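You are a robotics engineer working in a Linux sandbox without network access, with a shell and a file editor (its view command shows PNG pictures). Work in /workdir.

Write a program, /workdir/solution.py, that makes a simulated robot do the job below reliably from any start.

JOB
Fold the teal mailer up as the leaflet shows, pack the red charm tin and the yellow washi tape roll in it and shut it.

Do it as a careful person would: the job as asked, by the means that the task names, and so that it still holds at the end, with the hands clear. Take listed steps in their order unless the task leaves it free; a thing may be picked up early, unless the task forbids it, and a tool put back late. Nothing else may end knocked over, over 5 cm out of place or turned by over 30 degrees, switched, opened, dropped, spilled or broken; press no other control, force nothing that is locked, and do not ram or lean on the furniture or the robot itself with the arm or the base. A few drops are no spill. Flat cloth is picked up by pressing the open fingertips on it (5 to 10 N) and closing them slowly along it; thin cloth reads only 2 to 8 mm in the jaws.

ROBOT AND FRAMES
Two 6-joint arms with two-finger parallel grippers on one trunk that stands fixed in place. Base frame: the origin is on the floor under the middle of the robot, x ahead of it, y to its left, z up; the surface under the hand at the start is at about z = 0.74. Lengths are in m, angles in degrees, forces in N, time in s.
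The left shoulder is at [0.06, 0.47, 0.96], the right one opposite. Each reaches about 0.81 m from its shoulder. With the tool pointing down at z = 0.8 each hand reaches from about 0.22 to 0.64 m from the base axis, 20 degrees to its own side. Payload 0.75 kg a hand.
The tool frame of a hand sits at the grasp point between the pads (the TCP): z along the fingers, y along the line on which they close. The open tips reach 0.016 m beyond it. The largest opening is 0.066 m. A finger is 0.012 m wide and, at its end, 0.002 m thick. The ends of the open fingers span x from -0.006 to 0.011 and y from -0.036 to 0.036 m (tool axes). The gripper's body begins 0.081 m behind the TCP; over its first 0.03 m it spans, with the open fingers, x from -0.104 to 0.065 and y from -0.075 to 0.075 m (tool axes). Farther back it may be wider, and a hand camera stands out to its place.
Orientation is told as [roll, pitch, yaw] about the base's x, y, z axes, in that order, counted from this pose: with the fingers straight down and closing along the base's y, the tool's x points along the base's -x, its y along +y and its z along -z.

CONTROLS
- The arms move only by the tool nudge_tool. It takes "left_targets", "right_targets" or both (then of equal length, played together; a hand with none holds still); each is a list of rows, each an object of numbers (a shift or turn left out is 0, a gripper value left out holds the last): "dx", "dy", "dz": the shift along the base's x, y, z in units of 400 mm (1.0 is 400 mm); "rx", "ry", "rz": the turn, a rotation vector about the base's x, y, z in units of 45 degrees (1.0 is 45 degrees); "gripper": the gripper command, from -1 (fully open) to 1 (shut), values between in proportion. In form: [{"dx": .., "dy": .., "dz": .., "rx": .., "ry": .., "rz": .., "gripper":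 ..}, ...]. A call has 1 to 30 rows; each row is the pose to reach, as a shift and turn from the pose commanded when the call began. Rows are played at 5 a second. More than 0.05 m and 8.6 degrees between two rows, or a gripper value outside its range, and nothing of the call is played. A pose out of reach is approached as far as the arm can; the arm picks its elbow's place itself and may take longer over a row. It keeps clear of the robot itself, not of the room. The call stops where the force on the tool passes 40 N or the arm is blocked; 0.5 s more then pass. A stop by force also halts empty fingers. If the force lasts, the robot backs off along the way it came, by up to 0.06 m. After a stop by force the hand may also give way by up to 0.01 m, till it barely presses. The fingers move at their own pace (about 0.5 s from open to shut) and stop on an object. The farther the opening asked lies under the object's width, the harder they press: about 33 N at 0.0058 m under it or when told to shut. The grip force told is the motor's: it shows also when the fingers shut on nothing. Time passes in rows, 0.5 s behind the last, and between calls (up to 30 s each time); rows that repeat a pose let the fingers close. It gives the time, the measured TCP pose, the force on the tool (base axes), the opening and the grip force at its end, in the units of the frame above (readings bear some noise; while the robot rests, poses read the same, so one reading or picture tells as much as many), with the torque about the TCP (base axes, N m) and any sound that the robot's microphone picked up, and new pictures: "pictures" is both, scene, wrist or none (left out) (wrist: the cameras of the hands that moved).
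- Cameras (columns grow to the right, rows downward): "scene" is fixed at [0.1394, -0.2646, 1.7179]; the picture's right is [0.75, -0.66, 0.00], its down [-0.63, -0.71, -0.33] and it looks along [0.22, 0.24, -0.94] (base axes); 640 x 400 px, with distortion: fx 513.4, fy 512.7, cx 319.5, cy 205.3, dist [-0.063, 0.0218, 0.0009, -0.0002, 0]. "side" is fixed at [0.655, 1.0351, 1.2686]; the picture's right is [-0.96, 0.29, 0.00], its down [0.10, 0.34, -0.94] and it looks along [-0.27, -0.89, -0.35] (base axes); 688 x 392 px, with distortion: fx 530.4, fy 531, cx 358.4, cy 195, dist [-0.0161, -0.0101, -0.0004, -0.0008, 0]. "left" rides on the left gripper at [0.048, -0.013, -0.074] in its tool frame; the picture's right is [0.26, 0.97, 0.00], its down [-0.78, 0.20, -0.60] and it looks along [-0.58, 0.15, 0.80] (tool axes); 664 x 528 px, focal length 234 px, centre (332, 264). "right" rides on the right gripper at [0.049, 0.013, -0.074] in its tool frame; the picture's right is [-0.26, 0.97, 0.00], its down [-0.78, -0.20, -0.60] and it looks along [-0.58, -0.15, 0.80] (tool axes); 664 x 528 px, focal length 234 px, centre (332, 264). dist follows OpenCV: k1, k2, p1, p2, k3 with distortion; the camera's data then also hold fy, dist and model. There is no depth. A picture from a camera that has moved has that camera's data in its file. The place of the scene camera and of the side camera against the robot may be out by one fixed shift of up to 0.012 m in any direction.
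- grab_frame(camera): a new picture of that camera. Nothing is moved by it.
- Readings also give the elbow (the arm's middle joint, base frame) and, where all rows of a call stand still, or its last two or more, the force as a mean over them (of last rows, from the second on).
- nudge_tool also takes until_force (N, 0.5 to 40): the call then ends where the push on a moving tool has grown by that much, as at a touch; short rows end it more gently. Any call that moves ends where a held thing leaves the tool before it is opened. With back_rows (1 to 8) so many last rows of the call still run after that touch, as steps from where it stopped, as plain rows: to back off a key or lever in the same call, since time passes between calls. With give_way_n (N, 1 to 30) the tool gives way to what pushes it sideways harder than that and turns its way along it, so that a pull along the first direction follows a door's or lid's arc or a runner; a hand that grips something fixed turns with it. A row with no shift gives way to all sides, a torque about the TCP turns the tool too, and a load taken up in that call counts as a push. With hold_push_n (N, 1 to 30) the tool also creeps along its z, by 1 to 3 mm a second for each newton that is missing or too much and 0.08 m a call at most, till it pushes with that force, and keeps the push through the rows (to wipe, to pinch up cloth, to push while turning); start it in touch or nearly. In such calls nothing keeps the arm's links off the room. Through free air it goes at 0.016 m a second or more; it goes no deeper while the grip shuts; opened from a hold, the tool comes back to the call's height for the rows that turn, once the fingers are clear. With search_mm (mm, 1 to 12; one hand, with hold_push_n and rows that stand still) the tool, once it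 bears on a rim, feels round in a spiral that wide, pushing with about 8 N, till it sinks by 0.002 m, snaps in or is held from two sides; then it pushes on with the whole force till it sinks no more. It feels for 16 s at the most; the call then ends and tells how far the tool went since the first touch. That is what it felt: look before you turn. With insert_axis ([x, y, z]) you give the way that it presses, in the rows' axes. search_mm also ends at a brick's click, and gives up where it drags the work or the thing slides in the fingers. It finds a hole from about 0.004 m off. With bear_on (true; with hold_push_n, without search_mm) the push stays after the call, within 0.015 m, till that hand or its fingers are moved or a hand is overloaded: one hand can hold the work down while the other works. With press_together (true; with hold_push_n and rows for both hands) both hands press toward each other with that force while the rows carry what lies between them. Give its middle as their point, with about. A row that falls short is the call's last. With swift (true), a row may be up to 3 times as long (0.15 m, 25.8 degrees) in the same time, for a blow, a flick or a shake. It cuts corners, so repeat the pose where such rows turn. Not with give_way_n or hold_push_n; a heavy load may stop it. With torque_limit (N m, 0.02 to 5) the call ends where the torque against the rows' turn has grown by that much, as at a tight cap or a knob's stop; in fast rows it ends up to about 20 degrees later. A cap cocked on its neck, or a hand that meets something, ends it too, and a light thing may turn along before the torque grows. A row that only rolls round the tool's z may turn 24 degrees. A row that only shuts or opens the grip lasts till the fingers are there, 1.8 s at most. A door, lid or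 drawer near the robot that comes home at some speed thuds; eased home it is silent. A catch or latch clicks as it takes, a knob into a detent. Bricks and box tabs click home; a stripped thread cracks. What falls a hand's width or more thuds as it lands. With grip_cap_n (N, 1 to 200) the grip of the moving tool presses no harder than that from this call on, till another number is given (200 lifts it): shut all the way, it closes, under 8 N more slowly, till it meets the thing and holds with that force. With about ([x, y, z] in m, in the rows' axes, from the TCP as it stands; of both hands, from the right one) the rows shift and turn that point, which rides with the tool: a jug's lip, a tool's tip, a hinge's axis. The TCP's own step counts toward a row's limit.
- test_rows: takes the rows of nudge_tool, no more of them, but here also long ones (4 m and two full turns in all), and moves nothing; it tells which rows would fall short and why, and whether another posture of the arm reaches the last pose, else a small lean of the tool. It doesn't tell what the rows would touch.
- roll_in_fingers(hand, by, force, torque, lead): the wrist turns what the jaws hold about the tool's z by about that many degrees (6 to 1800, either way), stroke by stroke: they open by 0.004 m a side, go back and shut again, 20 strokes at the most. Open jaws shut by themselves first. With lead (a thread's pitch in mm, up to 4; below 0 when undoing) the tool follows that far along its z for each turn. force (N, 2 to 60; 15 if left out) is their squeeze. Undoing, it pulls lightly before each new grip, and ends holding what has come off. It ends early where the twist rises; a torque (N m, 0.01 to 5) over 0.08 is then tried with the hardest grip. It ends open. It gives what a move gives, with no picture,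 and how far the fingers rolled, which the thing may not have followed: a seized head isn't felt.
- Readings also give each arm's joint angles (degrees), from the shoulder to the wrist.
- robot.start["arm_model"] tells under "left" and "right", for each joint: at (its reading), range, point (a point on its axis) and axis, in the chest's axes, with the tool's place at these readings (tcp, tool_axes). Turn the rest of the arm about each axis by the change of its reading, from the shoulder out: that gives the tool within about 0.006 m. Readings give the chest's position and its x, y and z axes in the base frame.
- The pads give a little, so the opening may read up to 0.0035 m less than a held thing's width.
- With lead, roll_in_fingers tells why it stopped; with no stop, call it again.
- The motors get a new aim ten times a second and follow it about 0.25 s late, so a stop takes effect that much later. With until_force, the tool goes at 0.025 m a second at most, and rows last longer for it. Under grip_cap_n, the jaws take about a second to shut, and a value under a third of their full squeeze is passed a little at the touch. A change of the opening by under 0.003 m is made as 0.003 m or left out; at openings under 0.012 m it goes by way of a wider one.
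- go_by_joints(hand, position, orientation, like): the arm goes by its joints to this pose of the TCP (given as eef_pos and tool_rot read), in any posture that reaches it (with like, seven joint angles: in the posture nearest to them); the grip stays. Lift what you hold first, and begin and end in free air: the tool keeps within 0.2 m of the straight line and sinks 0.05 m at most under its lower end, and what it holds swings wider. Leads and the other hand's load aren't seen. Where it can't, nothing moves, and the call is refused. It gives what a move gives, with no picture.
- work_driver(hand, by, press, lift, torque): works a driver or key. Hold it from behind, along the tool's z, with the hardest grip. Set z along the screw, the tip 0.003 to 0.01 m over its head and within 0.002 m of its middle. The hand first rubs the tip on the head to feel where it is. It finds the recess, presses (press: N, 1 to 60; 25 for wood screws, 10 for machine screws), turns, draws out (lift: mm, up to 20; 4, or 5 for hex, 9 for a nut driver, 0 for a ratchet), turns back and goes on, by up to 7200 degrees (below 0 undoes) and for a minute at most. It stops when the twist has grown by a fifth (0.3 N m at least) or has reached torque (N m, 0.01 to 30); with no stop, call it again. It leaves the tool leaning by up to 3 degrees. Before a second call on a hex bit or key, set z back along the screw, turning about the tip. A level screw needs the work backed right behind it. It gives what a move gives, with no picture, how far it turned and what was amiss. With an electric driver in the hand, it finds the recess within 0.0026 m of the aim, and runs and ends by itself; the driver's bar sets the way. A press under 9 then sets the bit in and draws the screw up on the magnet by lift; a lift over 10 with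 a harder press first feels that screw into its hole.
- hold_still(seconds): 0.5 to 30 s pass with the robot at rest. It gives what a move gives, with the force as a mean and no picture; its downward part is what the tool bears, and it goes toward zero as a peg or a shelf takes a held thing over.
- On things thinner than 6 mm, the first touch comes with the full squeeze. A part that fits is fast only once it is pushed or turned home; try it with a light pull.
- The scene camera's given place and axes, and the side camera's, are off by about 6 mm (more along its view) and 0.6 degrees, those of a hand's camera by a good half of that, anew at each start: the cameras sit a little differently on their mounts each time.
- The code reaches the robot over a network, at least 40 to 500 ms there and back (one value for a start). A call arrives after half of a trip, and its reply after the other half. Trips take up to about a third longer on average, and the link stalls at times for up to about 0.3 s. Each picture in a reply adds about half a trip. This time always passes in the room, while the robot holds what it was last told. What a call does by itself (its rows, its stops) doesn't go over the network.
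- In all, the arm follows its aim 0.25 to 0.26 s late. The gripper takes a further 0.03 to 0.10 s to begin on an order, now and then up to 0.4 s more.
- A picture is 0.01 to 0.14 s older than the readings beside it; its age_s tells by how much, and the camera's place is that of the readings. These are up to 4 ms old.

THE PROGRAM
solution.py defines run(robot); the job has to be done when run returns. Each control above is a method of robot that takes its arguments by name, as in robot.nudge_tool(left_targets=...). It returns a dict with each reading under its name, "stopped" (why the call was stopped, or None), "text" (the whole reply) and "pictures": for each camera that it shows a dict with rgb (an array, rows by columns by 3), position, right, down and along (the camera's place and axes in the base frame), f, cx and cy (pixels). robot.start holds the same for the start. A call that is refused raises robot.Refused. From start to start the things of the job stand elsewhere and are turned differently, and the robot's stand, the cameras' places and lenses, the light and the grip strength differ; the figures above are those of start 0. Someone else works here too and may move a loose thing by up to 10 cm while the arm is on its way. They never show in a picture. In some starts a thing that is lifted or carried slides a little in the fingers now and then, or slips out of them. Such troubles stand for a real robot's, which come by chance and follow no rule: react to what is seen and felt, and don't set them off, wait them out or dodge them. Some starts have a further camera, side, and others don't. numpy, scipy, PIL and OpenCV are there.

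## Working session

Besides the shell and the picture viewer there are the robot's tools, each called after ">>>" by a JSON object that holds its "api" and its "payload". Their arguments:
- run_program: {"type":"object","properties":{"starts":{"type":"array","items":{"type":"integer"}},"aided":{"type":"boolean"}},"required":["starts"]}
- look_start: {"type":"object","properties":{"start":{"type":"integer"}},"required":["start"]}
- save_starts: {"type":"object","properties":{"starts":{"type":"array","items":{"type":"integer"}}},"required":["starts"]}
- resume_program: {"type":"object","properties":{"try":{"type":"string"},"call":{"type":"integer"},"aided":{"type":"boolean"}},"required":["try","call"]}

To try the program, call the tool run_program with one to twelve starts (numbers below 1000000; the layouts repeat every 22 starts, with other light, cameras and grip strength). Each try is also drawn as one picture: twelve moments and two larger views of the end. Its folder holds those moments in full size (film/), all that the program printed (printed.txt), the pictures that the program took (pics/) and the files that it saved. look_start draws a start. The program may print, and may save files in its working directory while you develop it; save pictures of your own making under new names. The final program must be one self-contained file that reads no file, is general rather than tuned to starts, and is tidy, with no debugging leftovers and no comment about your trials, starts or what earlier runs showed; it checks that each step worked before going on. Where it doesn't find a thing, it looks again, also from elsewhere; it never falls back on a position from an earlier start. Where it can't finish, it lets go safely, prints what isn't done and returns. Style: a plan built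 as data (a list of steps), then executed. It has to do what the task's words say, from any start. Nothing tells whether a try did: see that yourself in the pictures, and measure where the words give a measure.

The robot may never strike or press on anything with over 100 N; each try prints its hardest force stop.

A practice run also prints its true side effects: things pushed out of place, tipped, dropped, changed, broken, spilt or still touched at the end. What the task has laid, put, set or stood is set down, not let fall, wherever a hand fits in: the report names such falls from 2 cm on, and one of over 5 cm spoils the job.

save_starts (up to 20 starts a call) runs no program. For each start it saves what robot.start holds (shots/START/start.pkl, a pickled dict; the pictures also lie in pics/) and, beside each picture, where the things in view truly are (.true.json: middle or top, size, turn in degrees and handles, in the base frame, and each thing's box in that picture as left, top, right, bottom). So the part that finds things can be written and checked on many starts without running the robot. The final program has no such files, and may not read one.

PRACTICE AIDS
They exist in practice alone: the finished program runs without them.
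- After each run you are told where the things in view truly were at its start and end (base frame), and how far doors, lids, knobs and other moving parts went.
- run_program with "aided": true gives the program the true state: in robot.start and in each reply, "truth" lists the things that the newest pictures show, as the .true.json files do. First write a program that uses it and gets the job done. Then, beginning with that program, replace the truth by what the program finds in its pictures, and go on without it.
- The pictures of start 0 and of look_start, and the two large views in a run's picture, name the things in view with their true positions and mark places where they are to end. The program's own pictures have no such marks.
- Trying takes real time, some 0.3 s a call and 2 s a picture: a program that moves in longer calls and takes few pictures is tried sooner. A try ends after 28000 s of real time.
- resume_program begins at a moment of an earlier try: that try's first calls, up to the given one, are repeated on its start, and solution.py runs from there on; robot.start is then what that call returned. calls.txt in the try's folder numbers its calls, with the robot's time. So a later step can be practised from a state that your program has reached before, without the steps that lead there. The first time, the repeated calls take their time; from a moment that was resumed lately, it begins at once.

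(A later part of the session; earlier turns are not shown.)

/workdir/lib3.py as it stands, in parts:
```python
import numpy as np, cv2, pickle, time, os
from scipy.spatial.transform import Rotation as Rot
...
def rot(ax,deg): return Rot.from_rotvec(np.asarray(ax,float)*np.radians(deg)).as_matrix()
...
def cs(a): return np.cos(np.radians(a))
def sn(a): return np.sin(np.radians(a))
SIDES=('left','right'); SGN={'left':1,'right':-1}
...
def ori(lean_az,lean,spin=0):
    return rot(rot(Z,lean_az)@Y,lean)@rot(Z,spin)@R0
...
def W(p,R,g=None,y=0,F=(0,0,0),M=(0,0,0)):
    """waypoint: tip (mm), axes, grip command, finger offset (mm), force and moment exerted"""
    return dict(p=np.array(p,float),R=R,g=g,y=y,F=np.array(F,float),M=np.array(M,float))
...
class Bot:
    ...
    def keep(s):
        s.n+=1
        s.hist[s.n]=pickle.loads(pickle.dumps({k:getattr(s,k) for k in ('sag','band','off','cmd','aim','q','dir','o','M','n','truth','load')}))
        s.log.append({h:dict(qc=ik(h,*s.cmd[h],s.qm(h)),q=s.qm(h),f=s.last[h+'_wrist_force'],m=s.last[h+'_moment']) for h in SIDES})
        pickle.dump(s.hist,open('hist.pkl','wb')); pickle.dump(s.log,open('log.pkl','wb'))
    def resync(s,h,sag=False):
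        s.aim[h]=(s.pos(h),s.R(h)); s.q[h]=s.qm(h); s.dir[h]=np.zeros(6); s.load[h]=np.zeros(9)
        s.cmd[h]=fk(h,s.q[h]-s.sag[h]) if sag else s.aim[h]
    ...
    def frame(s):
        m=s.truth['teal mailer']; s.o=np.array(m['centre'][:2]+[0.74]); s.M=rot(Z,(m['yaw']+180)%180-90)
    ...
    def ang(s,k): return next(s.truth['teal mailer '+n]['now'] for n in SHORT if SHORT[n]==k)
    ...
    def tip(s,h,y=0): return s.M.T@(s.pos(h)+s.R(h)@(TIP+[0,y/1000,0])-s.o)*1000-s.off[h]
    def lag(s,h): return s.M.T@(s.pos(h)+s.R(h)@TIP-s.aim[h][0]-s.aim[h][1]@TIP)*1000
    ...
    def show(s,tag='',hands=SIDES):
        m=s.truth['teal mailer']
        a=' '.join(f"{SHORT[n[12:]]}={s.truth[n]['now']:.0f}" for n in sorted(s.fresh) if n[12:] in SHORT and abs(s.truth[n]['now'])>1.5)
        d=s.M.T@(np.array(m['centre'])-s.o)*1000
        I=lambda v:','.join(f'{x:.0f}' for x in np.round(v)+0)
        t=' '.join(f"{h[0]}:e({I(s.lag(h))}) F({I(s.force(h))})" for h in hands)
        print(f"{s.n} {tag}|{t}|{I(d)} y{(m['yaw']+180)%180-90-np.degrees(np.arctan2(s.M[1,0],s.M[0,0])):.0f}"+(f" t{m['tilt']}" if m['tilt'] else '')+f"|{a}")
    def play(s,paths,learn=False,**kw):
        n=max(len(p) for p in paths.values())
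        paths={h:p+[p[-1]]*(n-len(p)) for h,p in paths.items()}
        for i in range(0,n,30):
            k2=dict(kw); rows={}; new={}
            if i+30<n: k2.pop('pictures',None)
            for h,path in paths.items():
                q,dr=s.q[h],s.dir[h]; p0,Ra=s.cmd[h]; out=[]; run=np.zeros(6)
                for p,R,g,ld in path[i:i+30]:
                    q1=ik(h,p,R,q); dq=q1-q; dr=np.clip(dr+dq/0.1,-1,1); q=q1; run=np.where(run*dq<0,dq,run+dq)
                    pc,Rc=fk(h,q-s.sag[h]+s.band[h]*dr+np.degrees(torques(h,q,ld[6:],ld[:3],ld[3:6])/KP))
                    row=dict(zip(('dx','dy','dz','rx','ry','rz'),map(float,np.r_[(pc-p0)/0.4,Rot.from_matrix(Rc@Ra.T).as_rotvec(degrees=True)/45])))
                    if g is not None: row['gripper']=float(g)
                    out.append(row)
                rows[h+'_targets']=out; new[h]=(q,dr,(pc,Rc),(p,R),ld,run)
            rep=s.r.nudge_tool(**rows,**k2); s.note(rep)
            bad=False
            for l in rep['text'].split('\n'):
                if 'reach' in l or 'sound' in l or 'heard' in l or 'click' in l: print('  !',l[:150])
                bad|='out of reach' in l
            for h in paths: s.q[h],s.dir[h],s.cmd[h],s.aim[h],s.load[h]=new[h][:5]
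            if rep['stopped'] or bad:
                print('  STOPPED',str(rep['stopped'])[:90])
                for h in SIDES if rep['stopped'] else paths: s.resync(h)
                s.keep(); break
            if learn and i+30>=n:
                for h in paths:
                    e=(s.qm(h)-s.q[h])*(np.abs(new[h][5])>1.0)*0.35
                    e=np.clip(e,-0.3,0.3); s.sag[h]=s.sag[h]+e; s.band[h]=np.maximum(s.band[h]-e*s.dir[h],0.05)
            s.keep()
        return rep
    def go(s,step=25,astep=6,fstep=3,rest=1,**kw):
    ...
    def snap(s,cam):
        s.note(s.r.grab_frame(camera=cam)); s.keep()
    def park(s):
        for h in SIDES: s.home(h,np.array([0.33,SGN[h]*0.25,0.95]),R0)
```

>>> {"api": "run_program", "payload": {"starts": [4,26,48], "aided": true}}

```text
start 4: the program ran to its end; ended at 34 s after 23 calls; force stops 0; side effects: swap box back is still touched; picture: runs/015_start4/film.png
truly, at the start (base frame, m): teal mailer middle [0.344, 0.051, 0.741], turned -91.0 degrees; red charm tin middle [0.48, -0.298, 0.749], turned -87.0 degrees; teal mailer inside top [0.348, 0.051, 0.743], turned -91.0 degrees; yellow washi tape roll middle [0.433, 0.339, 0.748], turned -84.0 degrees; teal mailer right inner wall middle [0.342, -0.132, 0.741], turned to 0.0 degrees (shut 90.0, open 0.0); teal mailer right wall top middle [0.342, -0.1, 0.741], turned to 0.0 degrees (shut 90.0, open 0.0); teal mailer right outer wall middle [0.343, -0.067, 0.741], turned to -0.0 degrees (shut 90.0, open 0.0); teal mailer right front ear middle [0.258, -0.058, 0.741], turned to -0.0 degrees (shut 90.0, open 0.0); teal mailer right back ear middle [0.427, -0.06, 0.741], turned to 0.0 degrees (shut 90.0, open 0.0); teal mailer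 left inner wall middle [0.346, 0.234, 0.741], turned to 0.0 degrees (shut 90.0, open 0.0); teal mailer left wall top middle [0.345, 0.202, 0.741], turned to 0.0 degrees (shut 90.0, open 0.0); teal mailer left outer wall middle [0.345, 0.169, 0.741], turned to -0.0 degrees (shut 90.0, open 0.0); teal mailer left back ear middle [0.43, 0.16, 0.741], turned to 0.0 degrees (shut 90.0, open 0.0); teal mailer left front ear middle [0.26, 0.162, 0.741], turned to -0.0 degrees (shut 90.0, open 0.0); teal mailer front wall middle [0.258, 0.052, 0.741], turned to 0.0 degrees (shut 90.0, open 0.0); teal mailer right lid wing middle [0.514, -0.049, 0.741], turned to 0.0 degrees (shut 90.0, open 0.0)
truly, at the end (base frame, m): teal mailer middle [0.346, 0.048, 0.742], turned -91.0 degrees; red charm tin middle [0.48, -0.298, 0.749], turned -87.0 degrees; teal mailer inside top [0.35, 0.048, 0.743], turned -91.0 degrees; yellow washi tape roll middle [0.433, 0.339, 0.748], turned -84.0 degrees; teal mailer left back ear middle [0.432, 0.157, 0.742], turned to 0.1 degrees (shut 90.0, open 0.0); teal mailer back wall middle [0.433, 0.047, 0.741], turned to 0.1 degrees (shut 90.0, open 0.0); teal mailer left outer wall middle [0.348, 0.166, 0.742], turned to 0.1 degrees (shut 90.0, open 0.0); teal mailer left lid wing middle [0.519, 0.145, 0.742], turned to 0.1 degrees (shut 90.0, open 0.0); teal mailer lid middle [0.517, 0.046, 0.741], turned to 0.0 degrees (shut 90.0, open 0.0); teal mailer right back ear middle [0.43, -0.062, 0.744], turned to 5.8 degrees (shut 90.0, open 0.0); teal mailer left wall top middle [0.348, 0.199, 0.742], turned to -0.0 degrees (shut 90.0, open 0.0); teal mailer right wall top middle [0.345, -0.103, 0.742], turned to -0.0 degrees (shut 90.0, open 0.0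); teal mailer right outer wall middle [0.345, -0.07, 0.742], turned to 0.0 degrees (shut 90.0, open 0.0); teal mailer right inner wall middle [0.345, -0.135, 0.742], turned to -0.0 degrees (shut 90.0, open 0.0); teal mailer left inner wall middle [0.348, 0.231, 0.742], turned to -0.0 degrees (shut 90.0, open 0.0); teal mailer right lid wing middle [0.517, -0.052, 0.742], turned to 0.0 degrees (shut 90.0, open 0.0)
truly, parts that move: teal mailer right inner wall turns from 90 (shut) to 0 (open) degrees: 0 at the start, 0 to 0 on the way, -0 at the end; teal mailer right wall top turns from 90 (shut) to 0 (open) degrees: 0 at the start, 0 to 0 on the way, -0 at the end; teal mailer right outer wall turns from 90 (shut) to 0 (open) degrees: -0 at the start, -0 to -0 on the way, 0 at the end; teal mailer right front ear turns from 90 (shut) to 0 (open) degrees: -0 at the start, -0 to -0 on the way, -0 at the end; teal mailer right back ear turns from 90 (shut) to 0 (open) degrees: 0 at the start, 0 to 22.6 on the way, 5.8 at the end; teal mailer left inner wall turns from 90 (shut) to 0 (open) degrees: 0 at the start, 0 to 0 on the way, -0 at the end; teal mailer left wall top turns from 90 (shut) to 0 (open) degrees: 0 at the start, 0 to 0 on the way, -0 at the end; teal mailer left outer wall turns from 90 (shut) to 0 (open) degrees: -0 at the start, -0 to 0.1 on the way, 0.1 at the end
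6 touch|l:e(0,2,0) F(3,-4,-17) r:e(-3,-1,-2) F(2,2,-7)|0,0,2 y0|
7 pre|l:e(-1,2,1) F(3,-7,-17) r:e(-4,4,0) F(3,10,-7)|1,-1,2 y0|
8 a 3|l:e(0,2,1) F(3,-7,-17) r:e(-4,4,-1) F(1,5,0)|1,-1,2 y0|
9 a 10|l:e(0,2,1) F(3,-7,-17) r:e(-4,4,-2) F(-1,3,3)|1,-1,2 y0|eRB=7
10 a 20|l:e(0,2,1) F(3,-7,-18) r:e(-4,2,-3) F(-1,3,3)|1,-1,2 y1|eRB=15
11 a 30|l:e(0,2,1) F(3,-7,-18) r:e(-3,1,-5) F(-3,2,6)|1,-1,2 y0|eRB=23
12 a 45|l:e(0,1,1) F(3,-7,-18) r:e(-13,9,-4) F(0,0,2)|1,-1,2 y0|eRB=6
13 a 60|l:e(0,1,0) F(4,-7,-16) r:e(-11,6,-7) F(-1,-1,3)|1,-1,2 y0|eRB=6
14 a 75|l:e(0,1,0) F(4,-6,-16) r:e(-9,1,-10) F(-2,-2,5)|1,-2,2 y0|eRB=6
15 a 90|l:e(0,1,0) F(4,-5,-16) r:e(-6,-3,-13) F(0,1,2)|1,-2,2 y0|eRB=6
16 a 105|l:e(0,1,0) F(4,-4,-17) r:e(-3,-7,-16) F(0,1,1)|1,-2,2 y0|eRB=6
17 a 120|l:e(0,1,0) F(3,-3,-18) r:e(1,-11,-17) F(-2,-2,4)|1,-2,2 y0|eRB=6
19 release||1,-2,2 y0|eRB=6
21 away||1,-2,2 y0|eRB=6
22 later||1,-2,2 y0|eRB=6

start 26: the program ran to its end; ended at 36 s after 23 calls; force stops 0; side effects: swap box lid is still touched; picture: runs/015_start26/film.png
truly, at the start (base frame, m): teal mailer middle [0.344, 0.051, 0.741], turned -91.0 degrees; red charm tin middle [0.48, -0.298, 0.749], turned -87.0 degrees; teal mailer inside top [0.348, 0.051, 0.743], turned -91.0 degrees; yellow washi tape roll middle [0.433, 0.339, 0.748], turned -84.0 degrees; teal mailer left inner wall middle [0.346, 0.234, 0.741], turned to 0.0 degrees (shut 90.0, open 0.0); teal mailer left wall top middle [0.345, 0.202, 0.741], turned to 0.0 degrees (shut 90.0, open 0.0); teal mailer left back ear middle [0.43, 0.16, 0.741], turned to 0.0 degrees (shut 90.0, open 0.0); teal mailer left outer wall middle [0.345, 0.169, 0.741], turned to -0.0 degrees (shut 90.0, open 0.0); teal mailer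 left lid wing middle [0.516, 0.148, 0.741], turned to 0.0 degrees (shut 90.0, open 0.0); teal mailer left front ear middle [0.26, 0.162, 0.741], turned to -0.0 degrees (shut 90.0, open 0.0); teal mailer back wall middle [0.43, 0.05, 0.741], turned to -0.0 degrees (shut 90.0, open 0.0); teal mailer lid middle [0.514, 0.049, 0.741], turned to -0.0 degrees (shut 90.0, open 0.0); teal mailer right front ear middle [0.258, -0.058, 0.741], turned to -0.0 degrees (shut 90.0, open 0.0); teal mailer right wall top middle [0.342, -0.1, 0.741], turned to 0.0 degrees (shut 90.0, open 0.0); teal mailer right outer wall middle [0.343, -0.067, 0.741], turned to -0.0 degrees (shut 90.0, open 0.0); teal mailer right inner wall middle [0.342, -0.132, 0.741], turned to 0.0 degrees (shut 90.0, open 0.0)
truly, at the end (base frame, m): teal mailer middle [0.347, 0.048, 0.742], turned -90.0 degrees; red charm tin middle [0.48, -0.298, 0.749], turned -87.0 degrees; teal mailer inside top [0.351, 0.048, 0.743], turned -90.0 degrees; yellow washi tape roll middle [0.433, 0.339, 0.748], turned -84.0 degrees; teal mailer left lid wing middle [0.518, 0.146, 0.742], turned to 0.6 degrees (shut 90.0, open 0.0); teal mailer lid middle [0.517, 0.048, 0.741], turned to 0.1 degrees (shut 90.0, open 0.0); teal mailer left back ear middle [0.431, 0.157, 0.742], turned to 0.3 degrees (shut 90.0, open 0.0); teal mailer back wall middle [0.433, 0.048, 0.741], turned to -0.1 degrees (shut 90.0, open 0.0); teal mailer tuck flap middle [0.598, 0.048, 0.742], turned to 0.1 degrees (shut 90.0, open 0.0); teal mailer right lid wing middle [0.518, -0.051, 0.742], turned to 0.0 degrees (shut 90.0, open 0.0); teal mailer left outer wall middle [0.347, 0.166, 0.742], turned to 0.0 degrees (shut 90.0, open 0.0); teal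 mailer left wall top middle [0.347, 0.198, 0.742], turned to -0.0 degrees (shut 90.0, open 0.0); teal mailer right back ear middle [0.432, -0.062, 0.742], turned to 0.0 degrees (shut 90.0, open 0.0); teal mailer left inner wall middle [0.347, 0.231, 0.742], turned to -0.0 degrees (shut 90.0, open 0.0); teal mailer right wall top middle [0.347, -0.103, 0.742], turned to -0.0 degrees (shut 90.0, open 0.0); teal mailer right inner wall middle [0.347, -0.136, 0.742], turned to -0.0 degrees (shut 90.0, open 0.0)
truly, parts that move: teal mailer left inner wall turns from 90 (shut) to 0 (open) degrees: 0 at the start, 0 to 0 on the way, -0 at the end; teal mailer left wall top turns from 90 (shut) to 0 (open) degrees: 0 at the start, 0 to 0 on the way, -0 at the end; teal mailer left back ear turns from 90 (shut) to 0 (open) degrees: 0 at the start, 0 to 0.3 on the way, 0.3 at the end; teal mailer left outer wall turns from 90 (shut) to 0 (open) degrees: -0 at the start, -0 to -0 on the way, 0 at the end; teal mailer left lid wing turns from 90 (shut) to 0 (open) degrees: 0 at the start, 0 to 0.6 on the way, 0.6 at the end; teal mailer left front ear turns from 90 (shut) to 0 (open) degrees: -0 at the start, -0 to -0 on the way, -0 at the end; teal mailer back wall turns from 90 (shut) to 0 (open) degrees: -0 at the start, -0.1 to -0 on the way, -0.1 at the end; teal mailer lid turns from 90 (shut) to 0 (open) degrees: -0 at the start, -0 to 0.1 on the way, 0.1 at the end
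6 touch|l:e(0,2,1) F(4,-4,-17) r:e(-3,-2,-2) F(6,5,-14)|0,0,2 y0|
7 pre|l:e(0,1,1) F(4,-9,-19) r:e(-7,7,1) F(-11,-1,22)|1,-1,2 y0|
8 a 3|l:e(1,1,1) F(3,-8,-19) r:e(-4,9,10) F(0,6,1)|2,-2,2 y1|wR=13
9 a 10|l:e(1,1,1) F(3,-8,-19) r:e(-4,7,0) F(-9,-2,18)|2,-3,2 y1|wR=9
10 a 20|l:e(2,1,1) F(3,-8,-18) r:e(-26,30,2) F(-6,-8,19)|2,-3,2 y1|
11 a 30|l:e(2,0,1) F(2,-7,-17) r:e(-27,25,-8) F(-25,-26,70)|2,-3,2 y1|
12 a 45|l:e(2,0,1) F(2,-7,-17) r:e(-24,22,8) F(-23,-24,57)|3,-3,2 y1|
13 a 60|l:e(2,0,1) F(2,-6,-17) r:e(-29,9,-10) F(-24,-25,64)|3,-3,2 y1|
14 a 75|l:e(2,0,1) F(3,-6,-18) r:e(-32,-2,-10) F(-22,-24,62)|3,-3,2 y1|
15 a 90|l:e(2,0,1) F(2,-4,-18) r:e(-32,-15,-4) F(-19,-20,51)|3,-3,2 y1|
  ! right hand out of reach, approached as far as the arm can: row 3 (row 3: joint 2 at its end (1 is at the shoulder); short by 0.005 m and 1.0 degrees)
  STOPPED None
16 a 105|l:e(0,0,0) F(0,0,-4) r:e(0,0,0) F(-1,-1,-3)|3,-3,2 y1|
17 a 120|l:e(2,0,1) F(-4,5,-5) r:e(-28,-36,12) F(-16,-17,32)|3,-3,2 y1|
  ! right hand out of reach, approached as far as the arm can: row 4 (row 4: joint 2 at its end (1 is at the shoulder); short by 0.012 m and 0.0 degrees)
  STOPPED None
19 release||3,-3,2 y1|
21 away||3,-3,2 y1|
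22 later||3,-3,2 y1|

start 48: the program ran to its end; ended at 34 s after 19 calls; force stops 0; side effects: swap box is still touched; picture: runs/015_start48/film.png
truly, at the start (base frame, m): teal mailer middle [0.344, 0.051, 0.741], turned -91.0 degrees; red charm tin middle [0.48, -0.298, 0.749], turned -87.0 degrees; teal mailer inside top [0.348, 0.051, 0.743], turned -91.0 degrees; yellow washi tape roll middle [0.433, 0.339, 0.748], turned -84.0 degrees; teal mailer right inner wall middle [0.342, -0.132, 0.741], turned to 0.0 degrees (shut 90.0, open 0.0); teal mailer right wall top middle [0.342, -0.1, 0.741], turned to 0.0 degrees (shut 90.0, open 0.0); teal mailer right back ear middle [0.427, -0.06, 0.741], turned to 0.0 degrees (shut 90.0, open 0.0); teal mailer right outer wall middle [0.343, -0.067, 0.741], turned to -0.0 degrees (shut 90.0, open 0.0); teal mailer right lid wing middle [0.514, -0.049, 0.741], turned to 0.0 degrees (shut 90.0, open 0.0); teal mailer right front ear middle [0.258, -0.058, 0.741], turned to -0.0 degrees (shut 90.0, open 0.0); teal mailer back wall middle [0.43, 0.05, 0.741], turned to -0.0 degrees (shut 90.0, open 0.0); teal mailer lid middle [0.514, 0.049, 0.741], turned to -0.0 degrees (shut 90.0, open 0.0); teal mailer front wall middle [0.258, 0.052, 0.741], turned to 0.0 degrees (shut 90.0, open 0.0); teal mailer left inner wall middle [0.346, 0.234, 0.741], turned to 0.0 degrees (shut 90.0, open 0.0); teal mailer left wall top middle [0.345, 0.202, 0.741], turned to 0.0 degrees (shut 90.0, open 0.0); teal mailer left outer wall middle [0.345, 0.169, 0.741], turned to -0.0 degrees (shut 90.0, open 0.0)
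truly, at the end (base frame, m): teal mailer middle [0.347, 0.046, 0.741], turned -91.0 degrees; red charm tin middle [0.48, -0.298, 0.749], turned -87.0 degrees; teal mailer inside top [0.351, 0.046, 0.743], turned -91.0 degrees; yellow washi tape roll middle [0.433, 0.339, 0.748], turned -84.0 degrees; teal mailer left outer wall middle [0.348, 0.164, 0.742], turned to 0.2 degrees (shut 90.0, open 0.0); teal mailer front wall middle [0.261, 0.047, 0.742], turned to 0.2 degrees (shut 90.0, open 0.0); teal mailer back wall middle [0.433, 0.046, 0.742], turned to 0.0 degrees (shut 90.0, open 0.0); teal mailer left wall top middle [0.348, 0.197, 0.742], turned to -0.0 degrees (shut 90.0, open 0.0); teal mailer left front ear middle [0.263, 0.157, 0.742], turned to 0.0 degrees (shut 90.0, open 0.0); teal mailer left back ear middle [0.433, 0.156, 0.742], turned to 0.0 degrees (shut 90.0, open 0.0); teal mailer left inner wall middle [0.349, 0.23, 0.742], turned to -0.0 degrees (shut 90.0, open 0.0); teal mailer right outer wall middle [0.346, -0.072, 0.742], turned to 0.9 degrees (shut 90.0, open 0.0); teal mailer right front ear middle [0.261, -0.063, 0.742], turned to 0.0 degrees (shut 90.0, open 0.0); teal mailer lid middle [0.517, 0.045, 0.742], turned to -0.0 degrees (shut 90.0, open 0.0); teal mailer right back ear middle [0.431, -0.064, 0.742], turned to 0.0 degrees (shut 90.0, open 0.0); teal mailer left lid wing middle [0.519, 0.144, 0.742], turned to 0.0 degrees (shut 90.0, open 0.0)
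truly, parts that move: teal mailer right inner wall turns from 90 (shut) to 0 (open) degrees: 0 at the start, -0.2 to 12.9 on the way, -0.2 at the end; teal mailer right wall top turns from 90 (shut) to 0 (open) degrees: 0 at the start, -0.4 to 13.6 on the way, -0.4 at the end; teal mailer right back ear turns from 90 (shut) to 0 (open) degrees: 0 at the start, 0 to 0 on the way, 0 at the end; teal mailer right outer wall turns from 90 (shut) to 0 (open) degrees: -0 at the start, -0 to 8.9 on the way, 0.9 at the end; teal mailer right lid wing turns from 90 (shut) to 0 (open) degrees: 0 at the start, 0 to 0 on the way, 0 at the end; teal mailer right front ear turns from 90 (shut) to 0 (open) degrees: -0 at the start, -0 to -0 on the way, 0 at the end; teal mailer back wall turns from 90 (shut) to 0 (open) degrees: -0 at the start, -0 to 0.1 on the way, 0 at the end; teal mailer lid turns from 90 (shut) to 0 (open) degrees: -0 at the start, -0 to -0 on the way, -0 at the end
6 touch|l:e(-2,1,0) F(3,-5,-20) r:e(-5,-3,-1) F(3,2,-7)|0,0,1 y0|
7 pre|l:e(-2,1,0) F(3,-9,-16) r:e(-4,5,0) F(1,9,-2)|1,-2,1 y0|
8 a 3|l:e(-2,1,0) F(3,-10,-15) r:e(-4,4,1) F(0,6,2)|1,-2,1 y0|iR=2 oR=2 tR=2
9 a 10|l:e(-2,1,0) F(4,-10,-17) r:e(-3,6,3) F(-1,5,1)|1,-2,1 y0|iR=10 oR=2 tR=10
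10 a 20|l:e(-1,0,0) F(4,-10,-17) r:e(-2,8,3) F(0,5,-2)|1,-2,1 y1|iR=13 oR=9 tR=14
11 a 30|l:e(-1,0,0) F(3,-9,-15) r:e(-9,13,3) F(1,1,-1)|1,-2,1 y1|
12 a 45|l:e(-1,-1,0) F(3,-8,-16) r:e(-9,10,-1) F(0,0,0)|2,-3,1 y1|
13 a 60|l:e(-1,-1,0) F(3,-8,-19) r:e(-9,5,-8) F(1,2,-1)|2,-3,1 y1|
15 release||2,-3,1 y1|
17 away||2,-3,1 y1|
18 later||2,-4,1 y0|
```

```bash
cd /workdir
cat > e9.py <<'EOF'
def pinchup(b,h,c,az,r,spin,cap,N,angles):
    c=np.array([*c,0.]); d=rot(Z,az)@X; R=lambda lean: ori(az,lean,spin)
    s=np.sign(R(0)[:,1]@d); front=c-d*4; rear=front+d*66
    b.go(**{h:W(rear+Z*40,R(8),-1,33*s)},learn=True)
    b.go(**{h:W(rear+Z*10,R(8),-1,33*s)},step=10)
    b.go(**{h:W(rear,R(8),-1,33*s,F=(0,0,-10))},step=5); zr=b.tip(h,33*s)[2]; b.show(f'rear {zr:.1f}',[h])
    b.go(**{h:[W(rear+Z*12,R(8),-1,33*s),W(front+Z*13,R(-4),-1,-33*s)]},step=10)
    b.go(**{h:W(front+Z*3,R(-4),-1,-33*s,F=(0,0,-10))},step=5); zf=b.tip(h,-33*s)[2]-3; b.show(f'front {zf:.1f}',[h])
    lean0=np.degrees((3+zf-zr)/66); b.off[h][2]+=zf
    b.go(**{h:W(front+Z*3,R(lean0+1),-1,-33*s,F=(0,0,-N))},astep=2,rest=2)
    b.show(f'both {lean0:.1f} {b.tip(h,33*s)[2]+zf-zr:.1f} {b.tip(h,-33*s)[2]:.1f}',[h])
    w=(r+4)/2
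    b.go(**{h:W(front+Z*3,R(lean0+1),1,-w*s,F=(0,0,-N))},rest=6,grip_cap_n=cap)
    b.show(f"shut {b.last[h+'_width']*1000:.1f} {b.last[h+'_grasp_force']}",[h])
    for a in angles:
        b.go(**{h:W(front+Z*3,R(lean0-a),1,-w*s,F=(0,0,-N))},astep=4)
        b.show(f"a{a} {b.last[h+'_width']*1000:.1f}",[h])
    b.snap('side')
    b.go(**{h:W(front+Z*3,R(lean0-a),-1,-33*s,F=(0,0,-N))},rest=3); b.show('open',[h])
    b.go(**{h:W(front+Z*40,R(lean0-a),-1,-33*s)}); b.snap('side'); b.show('up',[])
def run(robot):
    b=Bot(robot); b.park(); b.snap('scene')
    if b.variant==0:
        pinchup(b,'right',(78,-85),-90,52,0,8,14,(5,15,25,35,45))
    if b.variant==1:
        R=ori(0,0); b.go(right=W((0,-20,20),R,1)); b.go(right=W((0,-20,3),R,1,F=(0,0,-8)),step=6); b.go(right=W((45,-20,3),R,1,F=(2,0,-8)),step=10); b.go(right=W((45,-20,50),R,1)); b.frame()
        pinchup(b,'right',(-56.5,-30),180,58,90,12,18,(5,15,25,35,45))
    if b.variant==2:
        RL=ori(90,25); RR=ori(-90,12); yy=-33
        u,hinge,r,fa,ft,hv,top=(78,-85,50,13,1.0,50,120)
        H=lambda fy=0: W((u,hv,3),RL,1,F=(0,fy,-13))
        b.go(left=W(H()['p']+[0,0,17],RL,1),right=W((u,hinge-r-8,60),RR,-1,yy),learn=True)
        b.go(left=H(),right=W((u,hinge-r-8,15),RR,-1,yy),step=7); b.frame()
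        b.go(right=W((u,hinge-r-8,0),RR,-1,yy,F=(0,0,-6)),step=6); b.show('touch'); b.off['right'][2]+=b.tip('right',yy)[2]
        b.go(right=W((u,hinge-r,0),RR,-1,yy,F=(0,fa,-4)),left=H(-fa*0.5),step=4,rest=2); b.show('pre'); b.off['right'][:2]+=b.lag('right')[:2]
        def arc(a,fa,ft): return W((u,hinge-r*cs(a),r*sn(a)),RR,-1,yy,F=(0,fa*cs(a)+ft*sn(a),-fa*sn(a)+ft*cs(a)))
        for a in (10,20,30,45,60,75,90,105):
            w=arc(a,fa,min(a/20,1)*ft)
            b.go(right=w,left=H(-w['F'][1]*0.5),step=4); b.show(f'a {a}',['right'])
        b.snap('side')
        p=b.tip('right',yy)
        b.go(right=W(p+[0,0,40],RR,-1,yy),left=H(),step=10); b.show('release',[]); b.go(right=W(p+[0,-100,60],RR,-1,yy)); b.snap('side'); b.show('away',[])
EOF
cat lib3.py e9.py > solution.py
```

```text
(no output)
```

>>> {"api": "run_program", "payload": {"starts": [4,26,48], "aided": true}}

```text
start 4: the program ran to its end; ended at 24 s after 19 calls; force stops 1, the hardest at 40 N; side effects: swap box right back ear is still touched; picture: runs/016_start4/film.png
truly, at the start (base frame, m): teal mailer middle [0.344, 0.051, 0.741], turned -91.0 degrees; red charm tin middle [0.48, -0.298, 0.749], turned -87.0 degrees; teal mailer inside top [0.348, 0.051, 0.743], turned -91.0 degrees; yellow washi tape roll middle [0.433, 0.339, 0.748], turned -84.0 degrees; teal mailer right inner wall middle [0.342, -0.132, 0.741], turned to 0.0 degrees (shut 90.0, open 0.0); teal mailer right wall top middle [0.342, -0.1, 0.741], turned to 0.0 degrees (shut 90.0, open 0.0); teal mailer right outer wall middle [0.343, -0.067, 0.741], turned to -0.0 degrees (shut 90.0, open 0.0); teal mailer right front ear middle [0.258, -0.058, 0.741], turned to -0.0 degrees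 (shut 90.0, open 0.0); teal mailer right back ear middle [0.427, -0.06, 0.741], turned to 0.0 degrees (shut 90.0, open 0.0); teal mailer left inner wall middle [0.346, 0.234, 0.741], turned to 0.0 degrees (shut 90.0, open 0.0); teal mailer left wall top middle [0.345, 0.202, 0.741], turned to 0.0 degrees (shut 90.0, open 0.0); teal mailer left outer wall middle [0.345, 0.169, 0.741], turned to -0.0 degrees (shut 90.0, open 0.0); teal mailer left back ear middle [0.43, 0.16, 0.741], turned to 0.0 degrees (shut 90.0, open 0.0); teal mailer left front ear middle [0.26, 0.162, 0.741], turned to -0.0 degrees (shut 90.0, open 0.0); teal mailer front wall middle [0.258, 0.052, 0.741], turned to 0.0 degrees (shut 90.0, open 0.0); teal mailer right lid wing middle [0.514, -0.049, 0.741], turned to 0.0 degrees (shut 90.0, open 0.0)
truly, at the end (base frame, m): teal mailer middle [0.342, 0.052, 0.742], turned -91.0 degrees; red charm tin middle [0.48, -0.298, 0.749], turned -87.0 degrees; teal mailer inside top [0.346, 0.052, 0.743], turned -91.0 degrees; yellow washi tape roll middle [0.433, 0.339, 0.748], turned -84.0 degrees; teal mailer right back ear middle [0.425, -0.059, 0.741], turned to -0.0 degrees (shut 90.0, open 0.0); teal mailer right outer wall middle [0.34, -0.066, 0.742], turned to 0.2 degrees (shut 90.0, open 0.0); teal mailer right wall top middle [0.34, -0.099, 0.742], turned to -0.0 degrees (shut 90.0, open 0.0); teal mailer right lid wing middle [0.512, -0.049, 0.742], turned to 0.2 degrees (shut 90.0, open 0.0); teal mailer right inner wall middle [0.339, -0.131, 0.742], turned to -0.0 degrees (shut 90.0, open 0.0); teal mailer back wall middle [0.428, 0.051, 0.741], turned to -0.0 degrees (shut 90.0, open 0.0); teal mailer lid middle [0.512, 0.05, 0.741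], turned to 0.0 degrees (shut 90.0, open 0.0); teal mailer right front ear middle [0.256, -0.057, 0.742], turned to 0.1 degrees (shut 90.0, open 0.0); teal mailer left inner wall middle [0.344, 0.235, 0.742], turned to 0.0 degrees (shut 90.0, open 0.0); teal mailer left wall top middle [0.344, 0.203, 0.742], turned to 0.0 degrees (shut 90.0, open 0.0); teal mailer front wall middle [0.256, 0.053, 0.742], turned to 0.0 degrees (shut 90.0, open 0.0); teal mailer tuck flap middle [0.593, 0.049, 0.742], turned to -0.0 degrees (shut 90.0, open 0.0)
truly, parts that move: teal mailer right inner wall turns from 90 (shut) to 0 (open) degrees: 0 at the start, 0 to 0 on the way, -0 at the end; teal mailer right wall top turns from 90 (shut) to 0 (open) degrees: 0 at the start, 0 to 0 on the way, -0 at the end; teal mailer right outer wall turns from 90 (shut) to 0 (open) degrees: -0 at the start, -0 to 0.2 on the way, 0.2 at the end; teal mailer right front ear turns from 90 (shut) to 0 (open) degrees: -0 at the start, -0 to 0.1 on the way, 0.1 at the end; teal mailer right back ear turns from 90 (shut) to 0 (open) degrees: 0 at the start, 0 to 0 on the way, -0 at the end; teal mailer left inner wall turns from 90 (shut) to 0 (open) degrees: 0 at the start, 0 to 0 on the way, 0 at the end; teal mailer left wall top turns from 90 (shut) to 0 (open) degrees: 0 at the start, 0 to 0 on the way, 0 at the end; teal mailer left outer wall turns from 90 (shut) to 0 (open) degrees: -0 at the start, -0 to -0 on the way, -0 at the end
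6 rear -1.1|r:e(-2,-2,-1) F(3,3,-11)|0,0,1 y0|
8 front -1.8|r:e(-2,-2,-1) F(4,5,-12)|0,0,2 y0|
9 both 2.0 0.1 3.6|r:e(-2,-2,1) F(-3,-4,-5)|0,1,2 y1|
  STOPPED stopped in row 3 (right hand): the force on the tool passed its limit at 40 N (the reading
10 shut 59.2 0.4|r:e(0,0,0) F(0,0,-6)|0,1,2 y1|
11 a5 24.0|r:e(2,2,0) F(-2,-2,-12)|-1,-4,2 y0|
12 a15 3.2|r:e(-1,1,-4) F(0,0,-13)|-5,-14,2 y0|
  ! right hand out of reach, approached as far as the arm can: row 2 (row 2: joint 2 at its end (1 is at the shoulder); short by 0.003 m and 3.0 degrees)
  STOPPED None
13 a25 0.0|r:e(0,0,0) F(-1,-1,-5)|-6,-16,2 y0|
  ! right hand out of reach, approached as far as the arm can: row 1 (row 1: joint 2 at its end (1 is at the shoulder); short by 0.005 m and 3.0 degrees)
  STOPPED None
14 a35 0.0|r:e(0,0,0) F(-1,-1,-4)|-6,-17,2 y0|
  ! right hand out of reach, approached as far as the arm can: row 1 (row 1: joint 2 at its end (1 is at the shoulder); short by 0.007 m and 3.0 degrees)
  STOPPED None
15 a45 0.0|r:e(0,0,0) F(-1,-1,-4)|-6,-17,2 y0|
  ! right hand out of reach, approached as far as the arm can: row 1 (row 1: joint 2 at its end (1 is at the shoulder); short by 0.005 m and 4.0 degrees)
  STOPPED None
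17 open|r:e(0,0,0) F(-1,-1,-4)|1,1,2 y1|
  ! right hand out of reach, approached as far as the arm can: row 1 (row 1: joint 2 at its end (1 is at the shoulder); short by 0.009 m and 3.0 degrees)
  STOPPED None
19 up||-2,1,2 y0|

start 26: the program ran to its end; ended at 32 s after 23 calls; force stops 1, the hardest at 48 N; side effects: none; picture: runs/016_start26/film.png
truly, at the start (base frame, m): teal mailer middle [0.344, 0.051, 0.741], turned -91.0 degrees; red charm tin middle [0.48, -0.298, 0.749], turned -87.0 degrees; teal mailer inside top [0.348, 0.051, 0.743], turned -91.0 degrees; yellow washi tape roll middle [0.433, 0.339, 0.748], turned -84.0 degrees; teal mailer left inner wall middle [0.346, 0.234, 0.741], turned to 0.0 degrees (shut 90.0, open 0.0); teal mailer left wall top middle [0.345, 0.202, 0.741], turned to 0.0 degrees (shut 90.0, open 0.0); teal mailer left back ear middle [0.43, 0.16, 0.741], turned to 0.0 degrees (shut 90.0, open 0.0); teal mailer left outer wall middle [0.345, 0.169, 0.741], turned to -0.0 degrees (shut 90.0, open 0.0); teal mailer left lid wing middle [0.516, 0.148, 0.741], turned to 0.0 degrees (shut 90.0, open 0.0); teal mailer left front ear middle [0.26, 0.162, 0.741], turned to -0.0 degrees (shut 90.0, open 0.0); teal mailer back wall middle [0.43, 0.05, 0.741], turned to -0.0 degrees (shut 90.0, open 0.0); teal mailer lid middle [0.514, 0.049, 0.741], turned to -0.0 degrees (shut 90.0, open 0.0); teal mailer right front ear middle [0.258, -0.058, 0.741], turned to -0.0 degrees (shut 90.0, open 0.0); teal mailer right wall top middle [0.342, -0.1, 0.741], turned to 0.0 degrees (shut 90.0, open 0.0); teal mailer right outer wall middle [0.343, -0.067, 0.741], turned to -0.0 degrees (shut 90.0, open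 0.0); teal mailer right inner wall middle [0.342, -0.132, 0.741], turned to 0.0 degrees (shut 90.0, open 0.0)
truly, at the end (base frame, m): teal mailer middle [0.361, 0.062, 0.742], turned -89.0 degrees; red charm tin middle [0.48, -0.298, 0.749], turned -87.0 degrees; teal mailer inside top [0.365, 0.062, 0.743], turned -89.0 degrees; yellow washi tape roll middle [0.433, 0.339, 0.748], turned -84.0 degrees; teal mailer front wall middle [0.275, 0.06, 0.742], turned to 0.5 degrees (shut 90.0, open 0.0); teal mailer right front ear middle [0.278, -0.05, 0.742], turned to 0.1 degrees (shut 90.0, open 0.0); teal mailer right outer wall middle [0.362, -0.056, 0.742], turned to 0.3 degrees (shut 90.0, open 0.0); teal mailer right wall top middle [0.363, -0.089, 0.742], turned to 0.0 degrees (shut 90.0, open 0.0); teal mailer back wall middle [0.447, 0.063, 0.742], turned to 0.0 degrees (shut 90.0, open 0.0); teal mailer right inner wall middle [0.363, -0.122, 0.742], turned to 0.0 degrees (shut 90.0, open 0.0); teal mailer right back ear middle [0.447, -0.047, 0.742], turned to 0.4 degrees (shut 90.0, open 0.0); teal mailer left front ear middle [0.274, 0.17, 0.742], turned to 0.5 degrees (shut 90.0, open 0.0); teal mailer left outer wall middle [0.359, 0.18, 0.742], turned to 0.4 degrees (shut 90.0, open 0.0); teal mailer left inner wall middle [0.358, 0.245, 0.742], turned to -0.1 degrees (shut 90.0, open 0.0); teal mailer left wall top middle [0.358, 0.212, 0.742], turned to -0.2 degrees (shut 90.0, open 0.0); teal mailer left back ear middle [0.443, 0.173, 0.742], turned to 0.2 degrees (shut 90.0, open 0.0)
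truly, parts that move: teal mailer left inner wall turns from 90 (shut) to 0 (open) degrees: 0 at the start, -0.1 to 0 on the way, -0.1 at the end; teal mailer left wall top turns from 90 (shut) to 0 (open) degrees: 0 at the start, -0.2 to 0 on the way, -0.2 at the end; teal mailer left back ear turns from 90 (shut) to 0 (open) degrees: 0 at the start, 0 to 0.2 on the way, 0.2 at the end; teal mailer left outer wall turns from 90 (shut) to 0 (open) degrees: -0 at the start, -0 to 0.5 on the way, 0.4 at the end; teal mailer left lid wing turns from 90 (shut) to 0 (open) degrees: 0 at the start, 0 to 0 on the way, 0 at the end; teal mailer left front ear turns from 90 (shut) to 0 (open) degrees: -0 at the start, -0 to 0.5 on the way, 0.5 at the end; teal mailer back wall turns from 90 (shut) to 0 (open) degrees: -0 at the start, -0 to 0.1 on the way, 0 at the end; teal mailer lid turns from 90 (shut) to 0 (open) degrees: -0 at the start, -0 to -0 on the way, 0 at the end
  ! right hand out of reach, approached as far as the arm can: row 5 (row 5: joint 2 at its end (1 is at the shoulder); short by 0.006 m and 0.0 degrees)
  STOPPED None
10 rear 1.8|r:e(18,-16,2) F(-9,-16,30)|0,0,2 y0|
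12 front -0.2|r:e(25,-18,0) F(-11,-12,24)|0,0,1 y0|
13 both 0.8 -0.7 4.2|r:e(24,-16,1) F(-14,-12,13)|0,0,1 y0|
14 shut 41.9 7.0|r:e(33,-18,1) F(-19,-18,21)|0,0,1 y0|
15 a5 27.2|r:e(40,-20,-2) F(-17,-17,19)|0,0,1 y0|
16 a15 0.0|r:e(45,-25,-11) F(-12,-13,8)|-7,-2,1 y0|
17 a25 0.0|r:e(40,-28,-19) F(-11,-15,13)|-10,-3,1 y0|
  ! right hand out of reach, approached as far as the arm can: row 1 (row 1: joint 2 at its end (1 is at the shoulder); short by 0.004 m and 3.0 degrees)
  STOPPED None
18 a35 0.0|r:e(0,0,0) F(0,1,-5)|-10,-3,1 y0|
  ! right hand out of reach, approached as far as the arm can: row 1 (row 1: joint 2 at its end (1 is at the shoulder); short by 0.006 m and 3.0 degrees)
  STOPPED None
19 a45 0.0|r:e(0,0,0) F(0,1,-5)|-12,-4,1 y0|
  ! right hand out of reach, approached as far as the arm can: row 1 (row 1: joint 2 at its end (1 is at the shoulder); short by 0.009 m and 5.0 degrees)
  STOPPED stopped in row 2 (right hand): the force on the tool passed its limit at 48 N (the reading
21 open|r:e(0,0,0) F(0,1,-5)|-10,0,2 y0|
  ! right hand out of reach, approached as far as the arm can: row 1 (row 1: joint 2 at its end (1 is at the shoulder); short by 0.009 m and 2.0 degrees)
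  STOPPED None
23 up||-8,1,2 y0|

start 48: the program ran to its end; ended at 31 s after 19 calls; force stops 0; side effects: swap box back is still touched; picture: runs/016_start48/film.png
truly, at the start (base frame, m): teal mailer middle [0.344, 0.051, 0.741], turned -91.0 degrees; red charm tin middle [0.48, -0.298, 0.749], turned -87.0 degrees; teal mailer inside top [0.348, 0.051, 0.743], turned -91.0 degrees; yellow washi tape roll middle [0.433, 0.339, 0.748], turned -84.0 degrees; teal mailer right inner wall middle [0.342, -0.132, 0.741], turned to 0.0 degrees (shut 90.0, open 0.0); teal mailer right wall top middle [0.342, -0.1, 0.741], turned to 0.0 degrees (shut 90.0, open 0.0); teal mailer right back ear middle [0.427, -0.06, 0.741], turned to 0.0 degrees (shut 90.0, open 0.0); teal mailer right outer wall middle [0.343, -0.067, 0.741], turned to -0.0 degrees (shut 90.0, open 0.0); teal mailer right lid wing middle [0.514, -0.049, 0.741], turned to 0.0 degrees (shut 90.0, open 0.0); teal mailer right front ear middle [0.258, -0.058, 0.741], turned to -0.0 degrees (shut 90.0, open 0.0); teal mailer back wall middle [0.43, 0.05, 0.741], turned to -0.0 degrees (shut 90.0, open 0.0); teal mailer lid middle [0.514, 0.049, 0.741], turned to -0.0 degrees (shut 90.0, open 0.0); teal mailer front wall middle [0.258, 0.052, 0.741], turned to 0.0 degrees (shut 90.0, open 0.0); teal mailer left inner wall middle [0.346, 0.234, 0.741], turned to 0.0 degrees (shut 90.0, open 0.0); teal mailer left wall top middle [0.345, 0.202, 0.741], turned to 0.0 degrees (shut 90.0, open 0.0); teal mailer left outer wall middle [0.345, 0.169, 0.741], turned to -0.0 degrees (shut 90.0, open 0.0)
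truly, at the end (base frame, m): teal mailer middle [0.361, 0.045, 0.742], turned -85.0 degrees; red charm tin middle [0.48, -0.298, 0.749], turned -87.0 degrees; teal mailer inside top [0.365, 0.045, 0.743], turned -85.0 degrees; yellow washi tape roll middle [0.433, 0.339, 0.748], turned -84.0 degrees; teal mailer left back ear middle [0.435, 0.162, 0.742], turned to 0.1 degrees (shut 90.0, open 0.0); teal mailer back wall middle [0.447, 0.053, 0.741], turned to 0.1 degrees (shut 90.0, open 0.0); teal mailer left outer wall middle [0.35, 0.162, 0.742], turned to 0.1 degrees (shut 90.0, open 0.0); teal mailer left lid wing middle [0.522, 0.159, 0.742], turned to 0.1 degrees (shut 90.0, open 0.0); teal mailer lid middle [0.531, 0.061, 0.742], turned to 0.1 degrees (shut 90.0, open 0.0); teal mailer right inner wall middle [0.379, -0.138, 0.742], turned to -0.0 degrees (shut 90.0, open 0.0); teal mailer left wall top middle [0.347, 0.195, 0.742], turned to -0.0 degrees (shut 90.0, open 0.0); teal mailer right wall top middle [0.375, -0.106, 0.742], turned to -0.0 degrees (shut 90.0, open 0.0); teal mailer right back ear middle [0.456, -0.056, 0.746], turned to 10.6 degrees (shut 90.0, open 0.0); teal mailer right outer wall middle [0.372, -0.073, 0.742], turned to 0.5 degrees (shut 90.0, open 0.0); teal mailer left inner wall middle [0.343, 0.227, 0.742], turned to -0.0 degrees (shut 90.0, open 0.0); teal mailer left front ear middle [0.266, 0.146, 0.742], turned to -0.0 degrees (shut 90.0, open 0.0)
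truly, parts that move: teal mailer right inner wall turns from 90 (shut) to 0 (open) degrees: 0 at the start, 0 to 0 on the way, -0 at the end; teal mailer right wall top turns from 90 (shut) to 0 (open) degrees: 0 at the start, 0 to 0 on the way, -0 at the end; teal mailer right back ear turns from 90 (shut) to 0 (open) degrees: 0 at the start, 0 to 29.4 on the way, 10.6 at the end; teal mailer right outer wall turns from 90 (shut) to 0 (open) degrees: -0 at the start, -0 to 0.5 on the way, 0.5 at the end; teal mailer right lid wing turns from 90 (shut) to 0 (open) degrees: 0 at the start, 0 to 0.1 on the way, 0.1 at the end; teal mailer right front ear turns from 90 (shut) to 0 (open) degrees: -0 at the start, -0 to -0 on the way, -0 at the end; teal mailer back wall turns from 90 (shut) to 0 (open) degrees: -0 at the start, -0 to 0.1 on the way, 0.1 at the end; teal mailer lid turns from 90 (shut) to 0 (open) degrees: -0 at the start, -0 to 0.1 on the way, 0.1 at the end
6 touch|l:e(-1,1,0) F(4,-5,-20) r:e(-5,-1,-2) F(3,2,-8)|0,0,2 y0|
7 pre|l:e(-1,1,0) F(4,-11,-17) r:e(-3,1,0) F(1,13,-6)|2,-2,2 y1|
8 a 10|r:e(0,-1,-6) F(-3,10,3)|2,-2,2 y1|eRB=3
9 a 20|r:e(0,-2,-7) F(-5,8,4)|2,-2,2 y0|eRB=11
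10 a 30|r:e(0,-5,-10) F(-4,9,1)|2,-2,2 y0|eRB=17
11 a 45|r:e(1,-8,-10) F(-1,10,-3)|2,-2,2 y0|eRB=29
12 a 60|r:e(2,-19,-21) F(-1,11,-1)|3,-3,2 y1|eRB=28
13 a 75|r:e(8,-30,-26) F(0,12,-2)|5,-3,2 y2|eRB=28
14 a 90|r:e(18,-42,-32) F(-1,13,-2)|10,-4,2 y4|eRB=24
15 a 105|r:e(29,-55,-38) F(-3,12,1)|15,-4,2 y6|eRB=16
17 release||15,-4,2 y6|eRB=11
19 away||15,-4,2 y6|eRB=11
```

```bash
cd /workdir
python3 - <<'EOF'
s=open('lib3.py').read()
old=s[s.index("            bad=False\n"):s.index("            if learn and")]
new='''            bad=None
            for l in rep['text'].split('\\n'):
                if 'reach' in l or 'sound' in l or 'heard' in l or 'click' in l: print('  !',l[:150])
                if 'out of reach' in l: bad=int(re.search(r'row (\\d+)',l).group(1))
            for h in paths: s.q[h],s.dir[h],s.cmd[h],s.aim[h],s.load[h]=new[h][:5] if bad is None else each[h][bad-1]
            if rep['stopped']:
                print('  STOPPED',str(rep['stopped'])[:90])
                for h in SIDES: s.resync(h,sag=True)
            if rep['stopped'] or bad: s.keep(); break
'''
s=s.replace(old,new).replace("import numpy as np, cv2, pickle, time, os","import numpy as np, cv2, pickle, time, os, re")
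s=s.replace("rows={}; new={}","rows={}; new={}; each={h:[] for h in paths}").replace("                    out.append(row)\n","                    out.append(row); each[h].append((q,dr,(pc,Rc),(p,R),ld))\n")
open('lib3.py','w').write(s)
EOF
cat > e10.py <<'EOF'
def flap(b,h,c,az,r,spin,hold,RH,fa,ft,N,key):
    o='left' if h=='right' else 'right'
    c=np.array([*c,0.]); d=rot(Z,az)@X; R=ori(az,12,spin); y=33*np.sign(R[:,1]@d); hold=np.array([*hold,3.])
    H=lambda f=0: W(hold,RH,1,F=f*d-N*Z)
    rad=lambda a: d*cs(a)+Z*sn(a)
    tan=lambda a: -d*sn(a)+Z*cs(a)
    b.go(**{o:W(hold+Z*20,RH,1),h:W(c+d*(r+8)+Z*60,R,-1,y)},learn=True)
    b.go(**{o:H(),h:W(c+d*(r+8)+Z*12,R,-1,y)},step=8); b.frame()
    for k in range(2):
        b.go(**{h:W(c+d*(r+8),R,-1,y,F=(0,0,-6))},step=6); b.off[h][2]+=b.tip(h,y)[2]
        b.go(**{h:W(c+d*r,R,-1,y,F=-d*fa-4*Z),o:H(fa+1)},step=4,rest=2); b.show('pre')
        t=b.tip(h,y); c1=t-d*r; c1[2]=0; a=0
        for goal in (12,24,36):
            f=fa*-rad((a+goal)/2)+min(goal/18,1)*ft*tan(goal)
            b.go(**{h:W(c1+r*rad(goal),R,-1,y,F=f),o:H(-f@d*0.8)},step=4)
            t=b.tip(h,y)-c1; a=np.degrees(np.arctan2(t[2],t@d)); b.show(f'a {a:.0f} r {np.hypot(t[2],t@d):.0f}',[h])
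        b.go(**{h:W(c1+r*rad(a)+d*10,R,-1,y),o:H()},step=8)
        b.go(**{h:[W(c+d*(r+15)+Z*25,R,-1,y),W(c+d*(r+8)+Z*8,R,-1,y)]},step=10); b.show('rest',[]); b.frame() if 0 else None
        if b.ang(key)>8: break
    R=ori(az,22,spin); a0=b.ang(key)
    for top in (90,115,140):
        a0=b.ang(key); rr=42
        if a0<40: b.go(**{h:[W(c+d*(r+8)+Z*3,R,-1,y),W(c+d*(r-5)+Z*3,R,-1,y,F=-d*2),W(c+rr*rad(25),R,-1,y,F=-d*ft*1.2)],o:H(ft)},step=6); b.show('under',[h])
        ex=np.zeros(3)
        for a in [x for x in (50,70,90,115,140) if a0<x<=top]:
            f=tan(a)*ft*r/rr
            b.go(**{h:W(c+rr*rad(a-3)+ex,R,-1,y,F=f),o:H(-f@d*0.7)},step=8); b.show(f'push {a}',[h])
            ex=ex-0.5*b.lag(h)*0
        b.go(**{h:[W(c+rr*rad(a)+Z*0,R,-1,y) for a in range(top-20,30,-20)],o:H()},step=12); b.show('back',[]); b.snap('side')
def run(robot):
    b=Bot(robot); b.park(); b.snap('scene')
    if b.variant==0: flap(b,'right',(78,-85),-90,52,0,(78,75),ori(90,35),6,1.7,13,'eRB')
    if b.variant==1: flap(b,'right',(185,-77),-90,52,0,(180,65),ori(110,35),8,3.3,14,'wR')
    if b.variant==2: flap(b,'right',(-56.5,-45),180,58,90,(-20,70),ori(110,40),10,4.7,18,'F')
EOF
cat lib3.py e10.py > solution.py
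```

```text
(no output)
```

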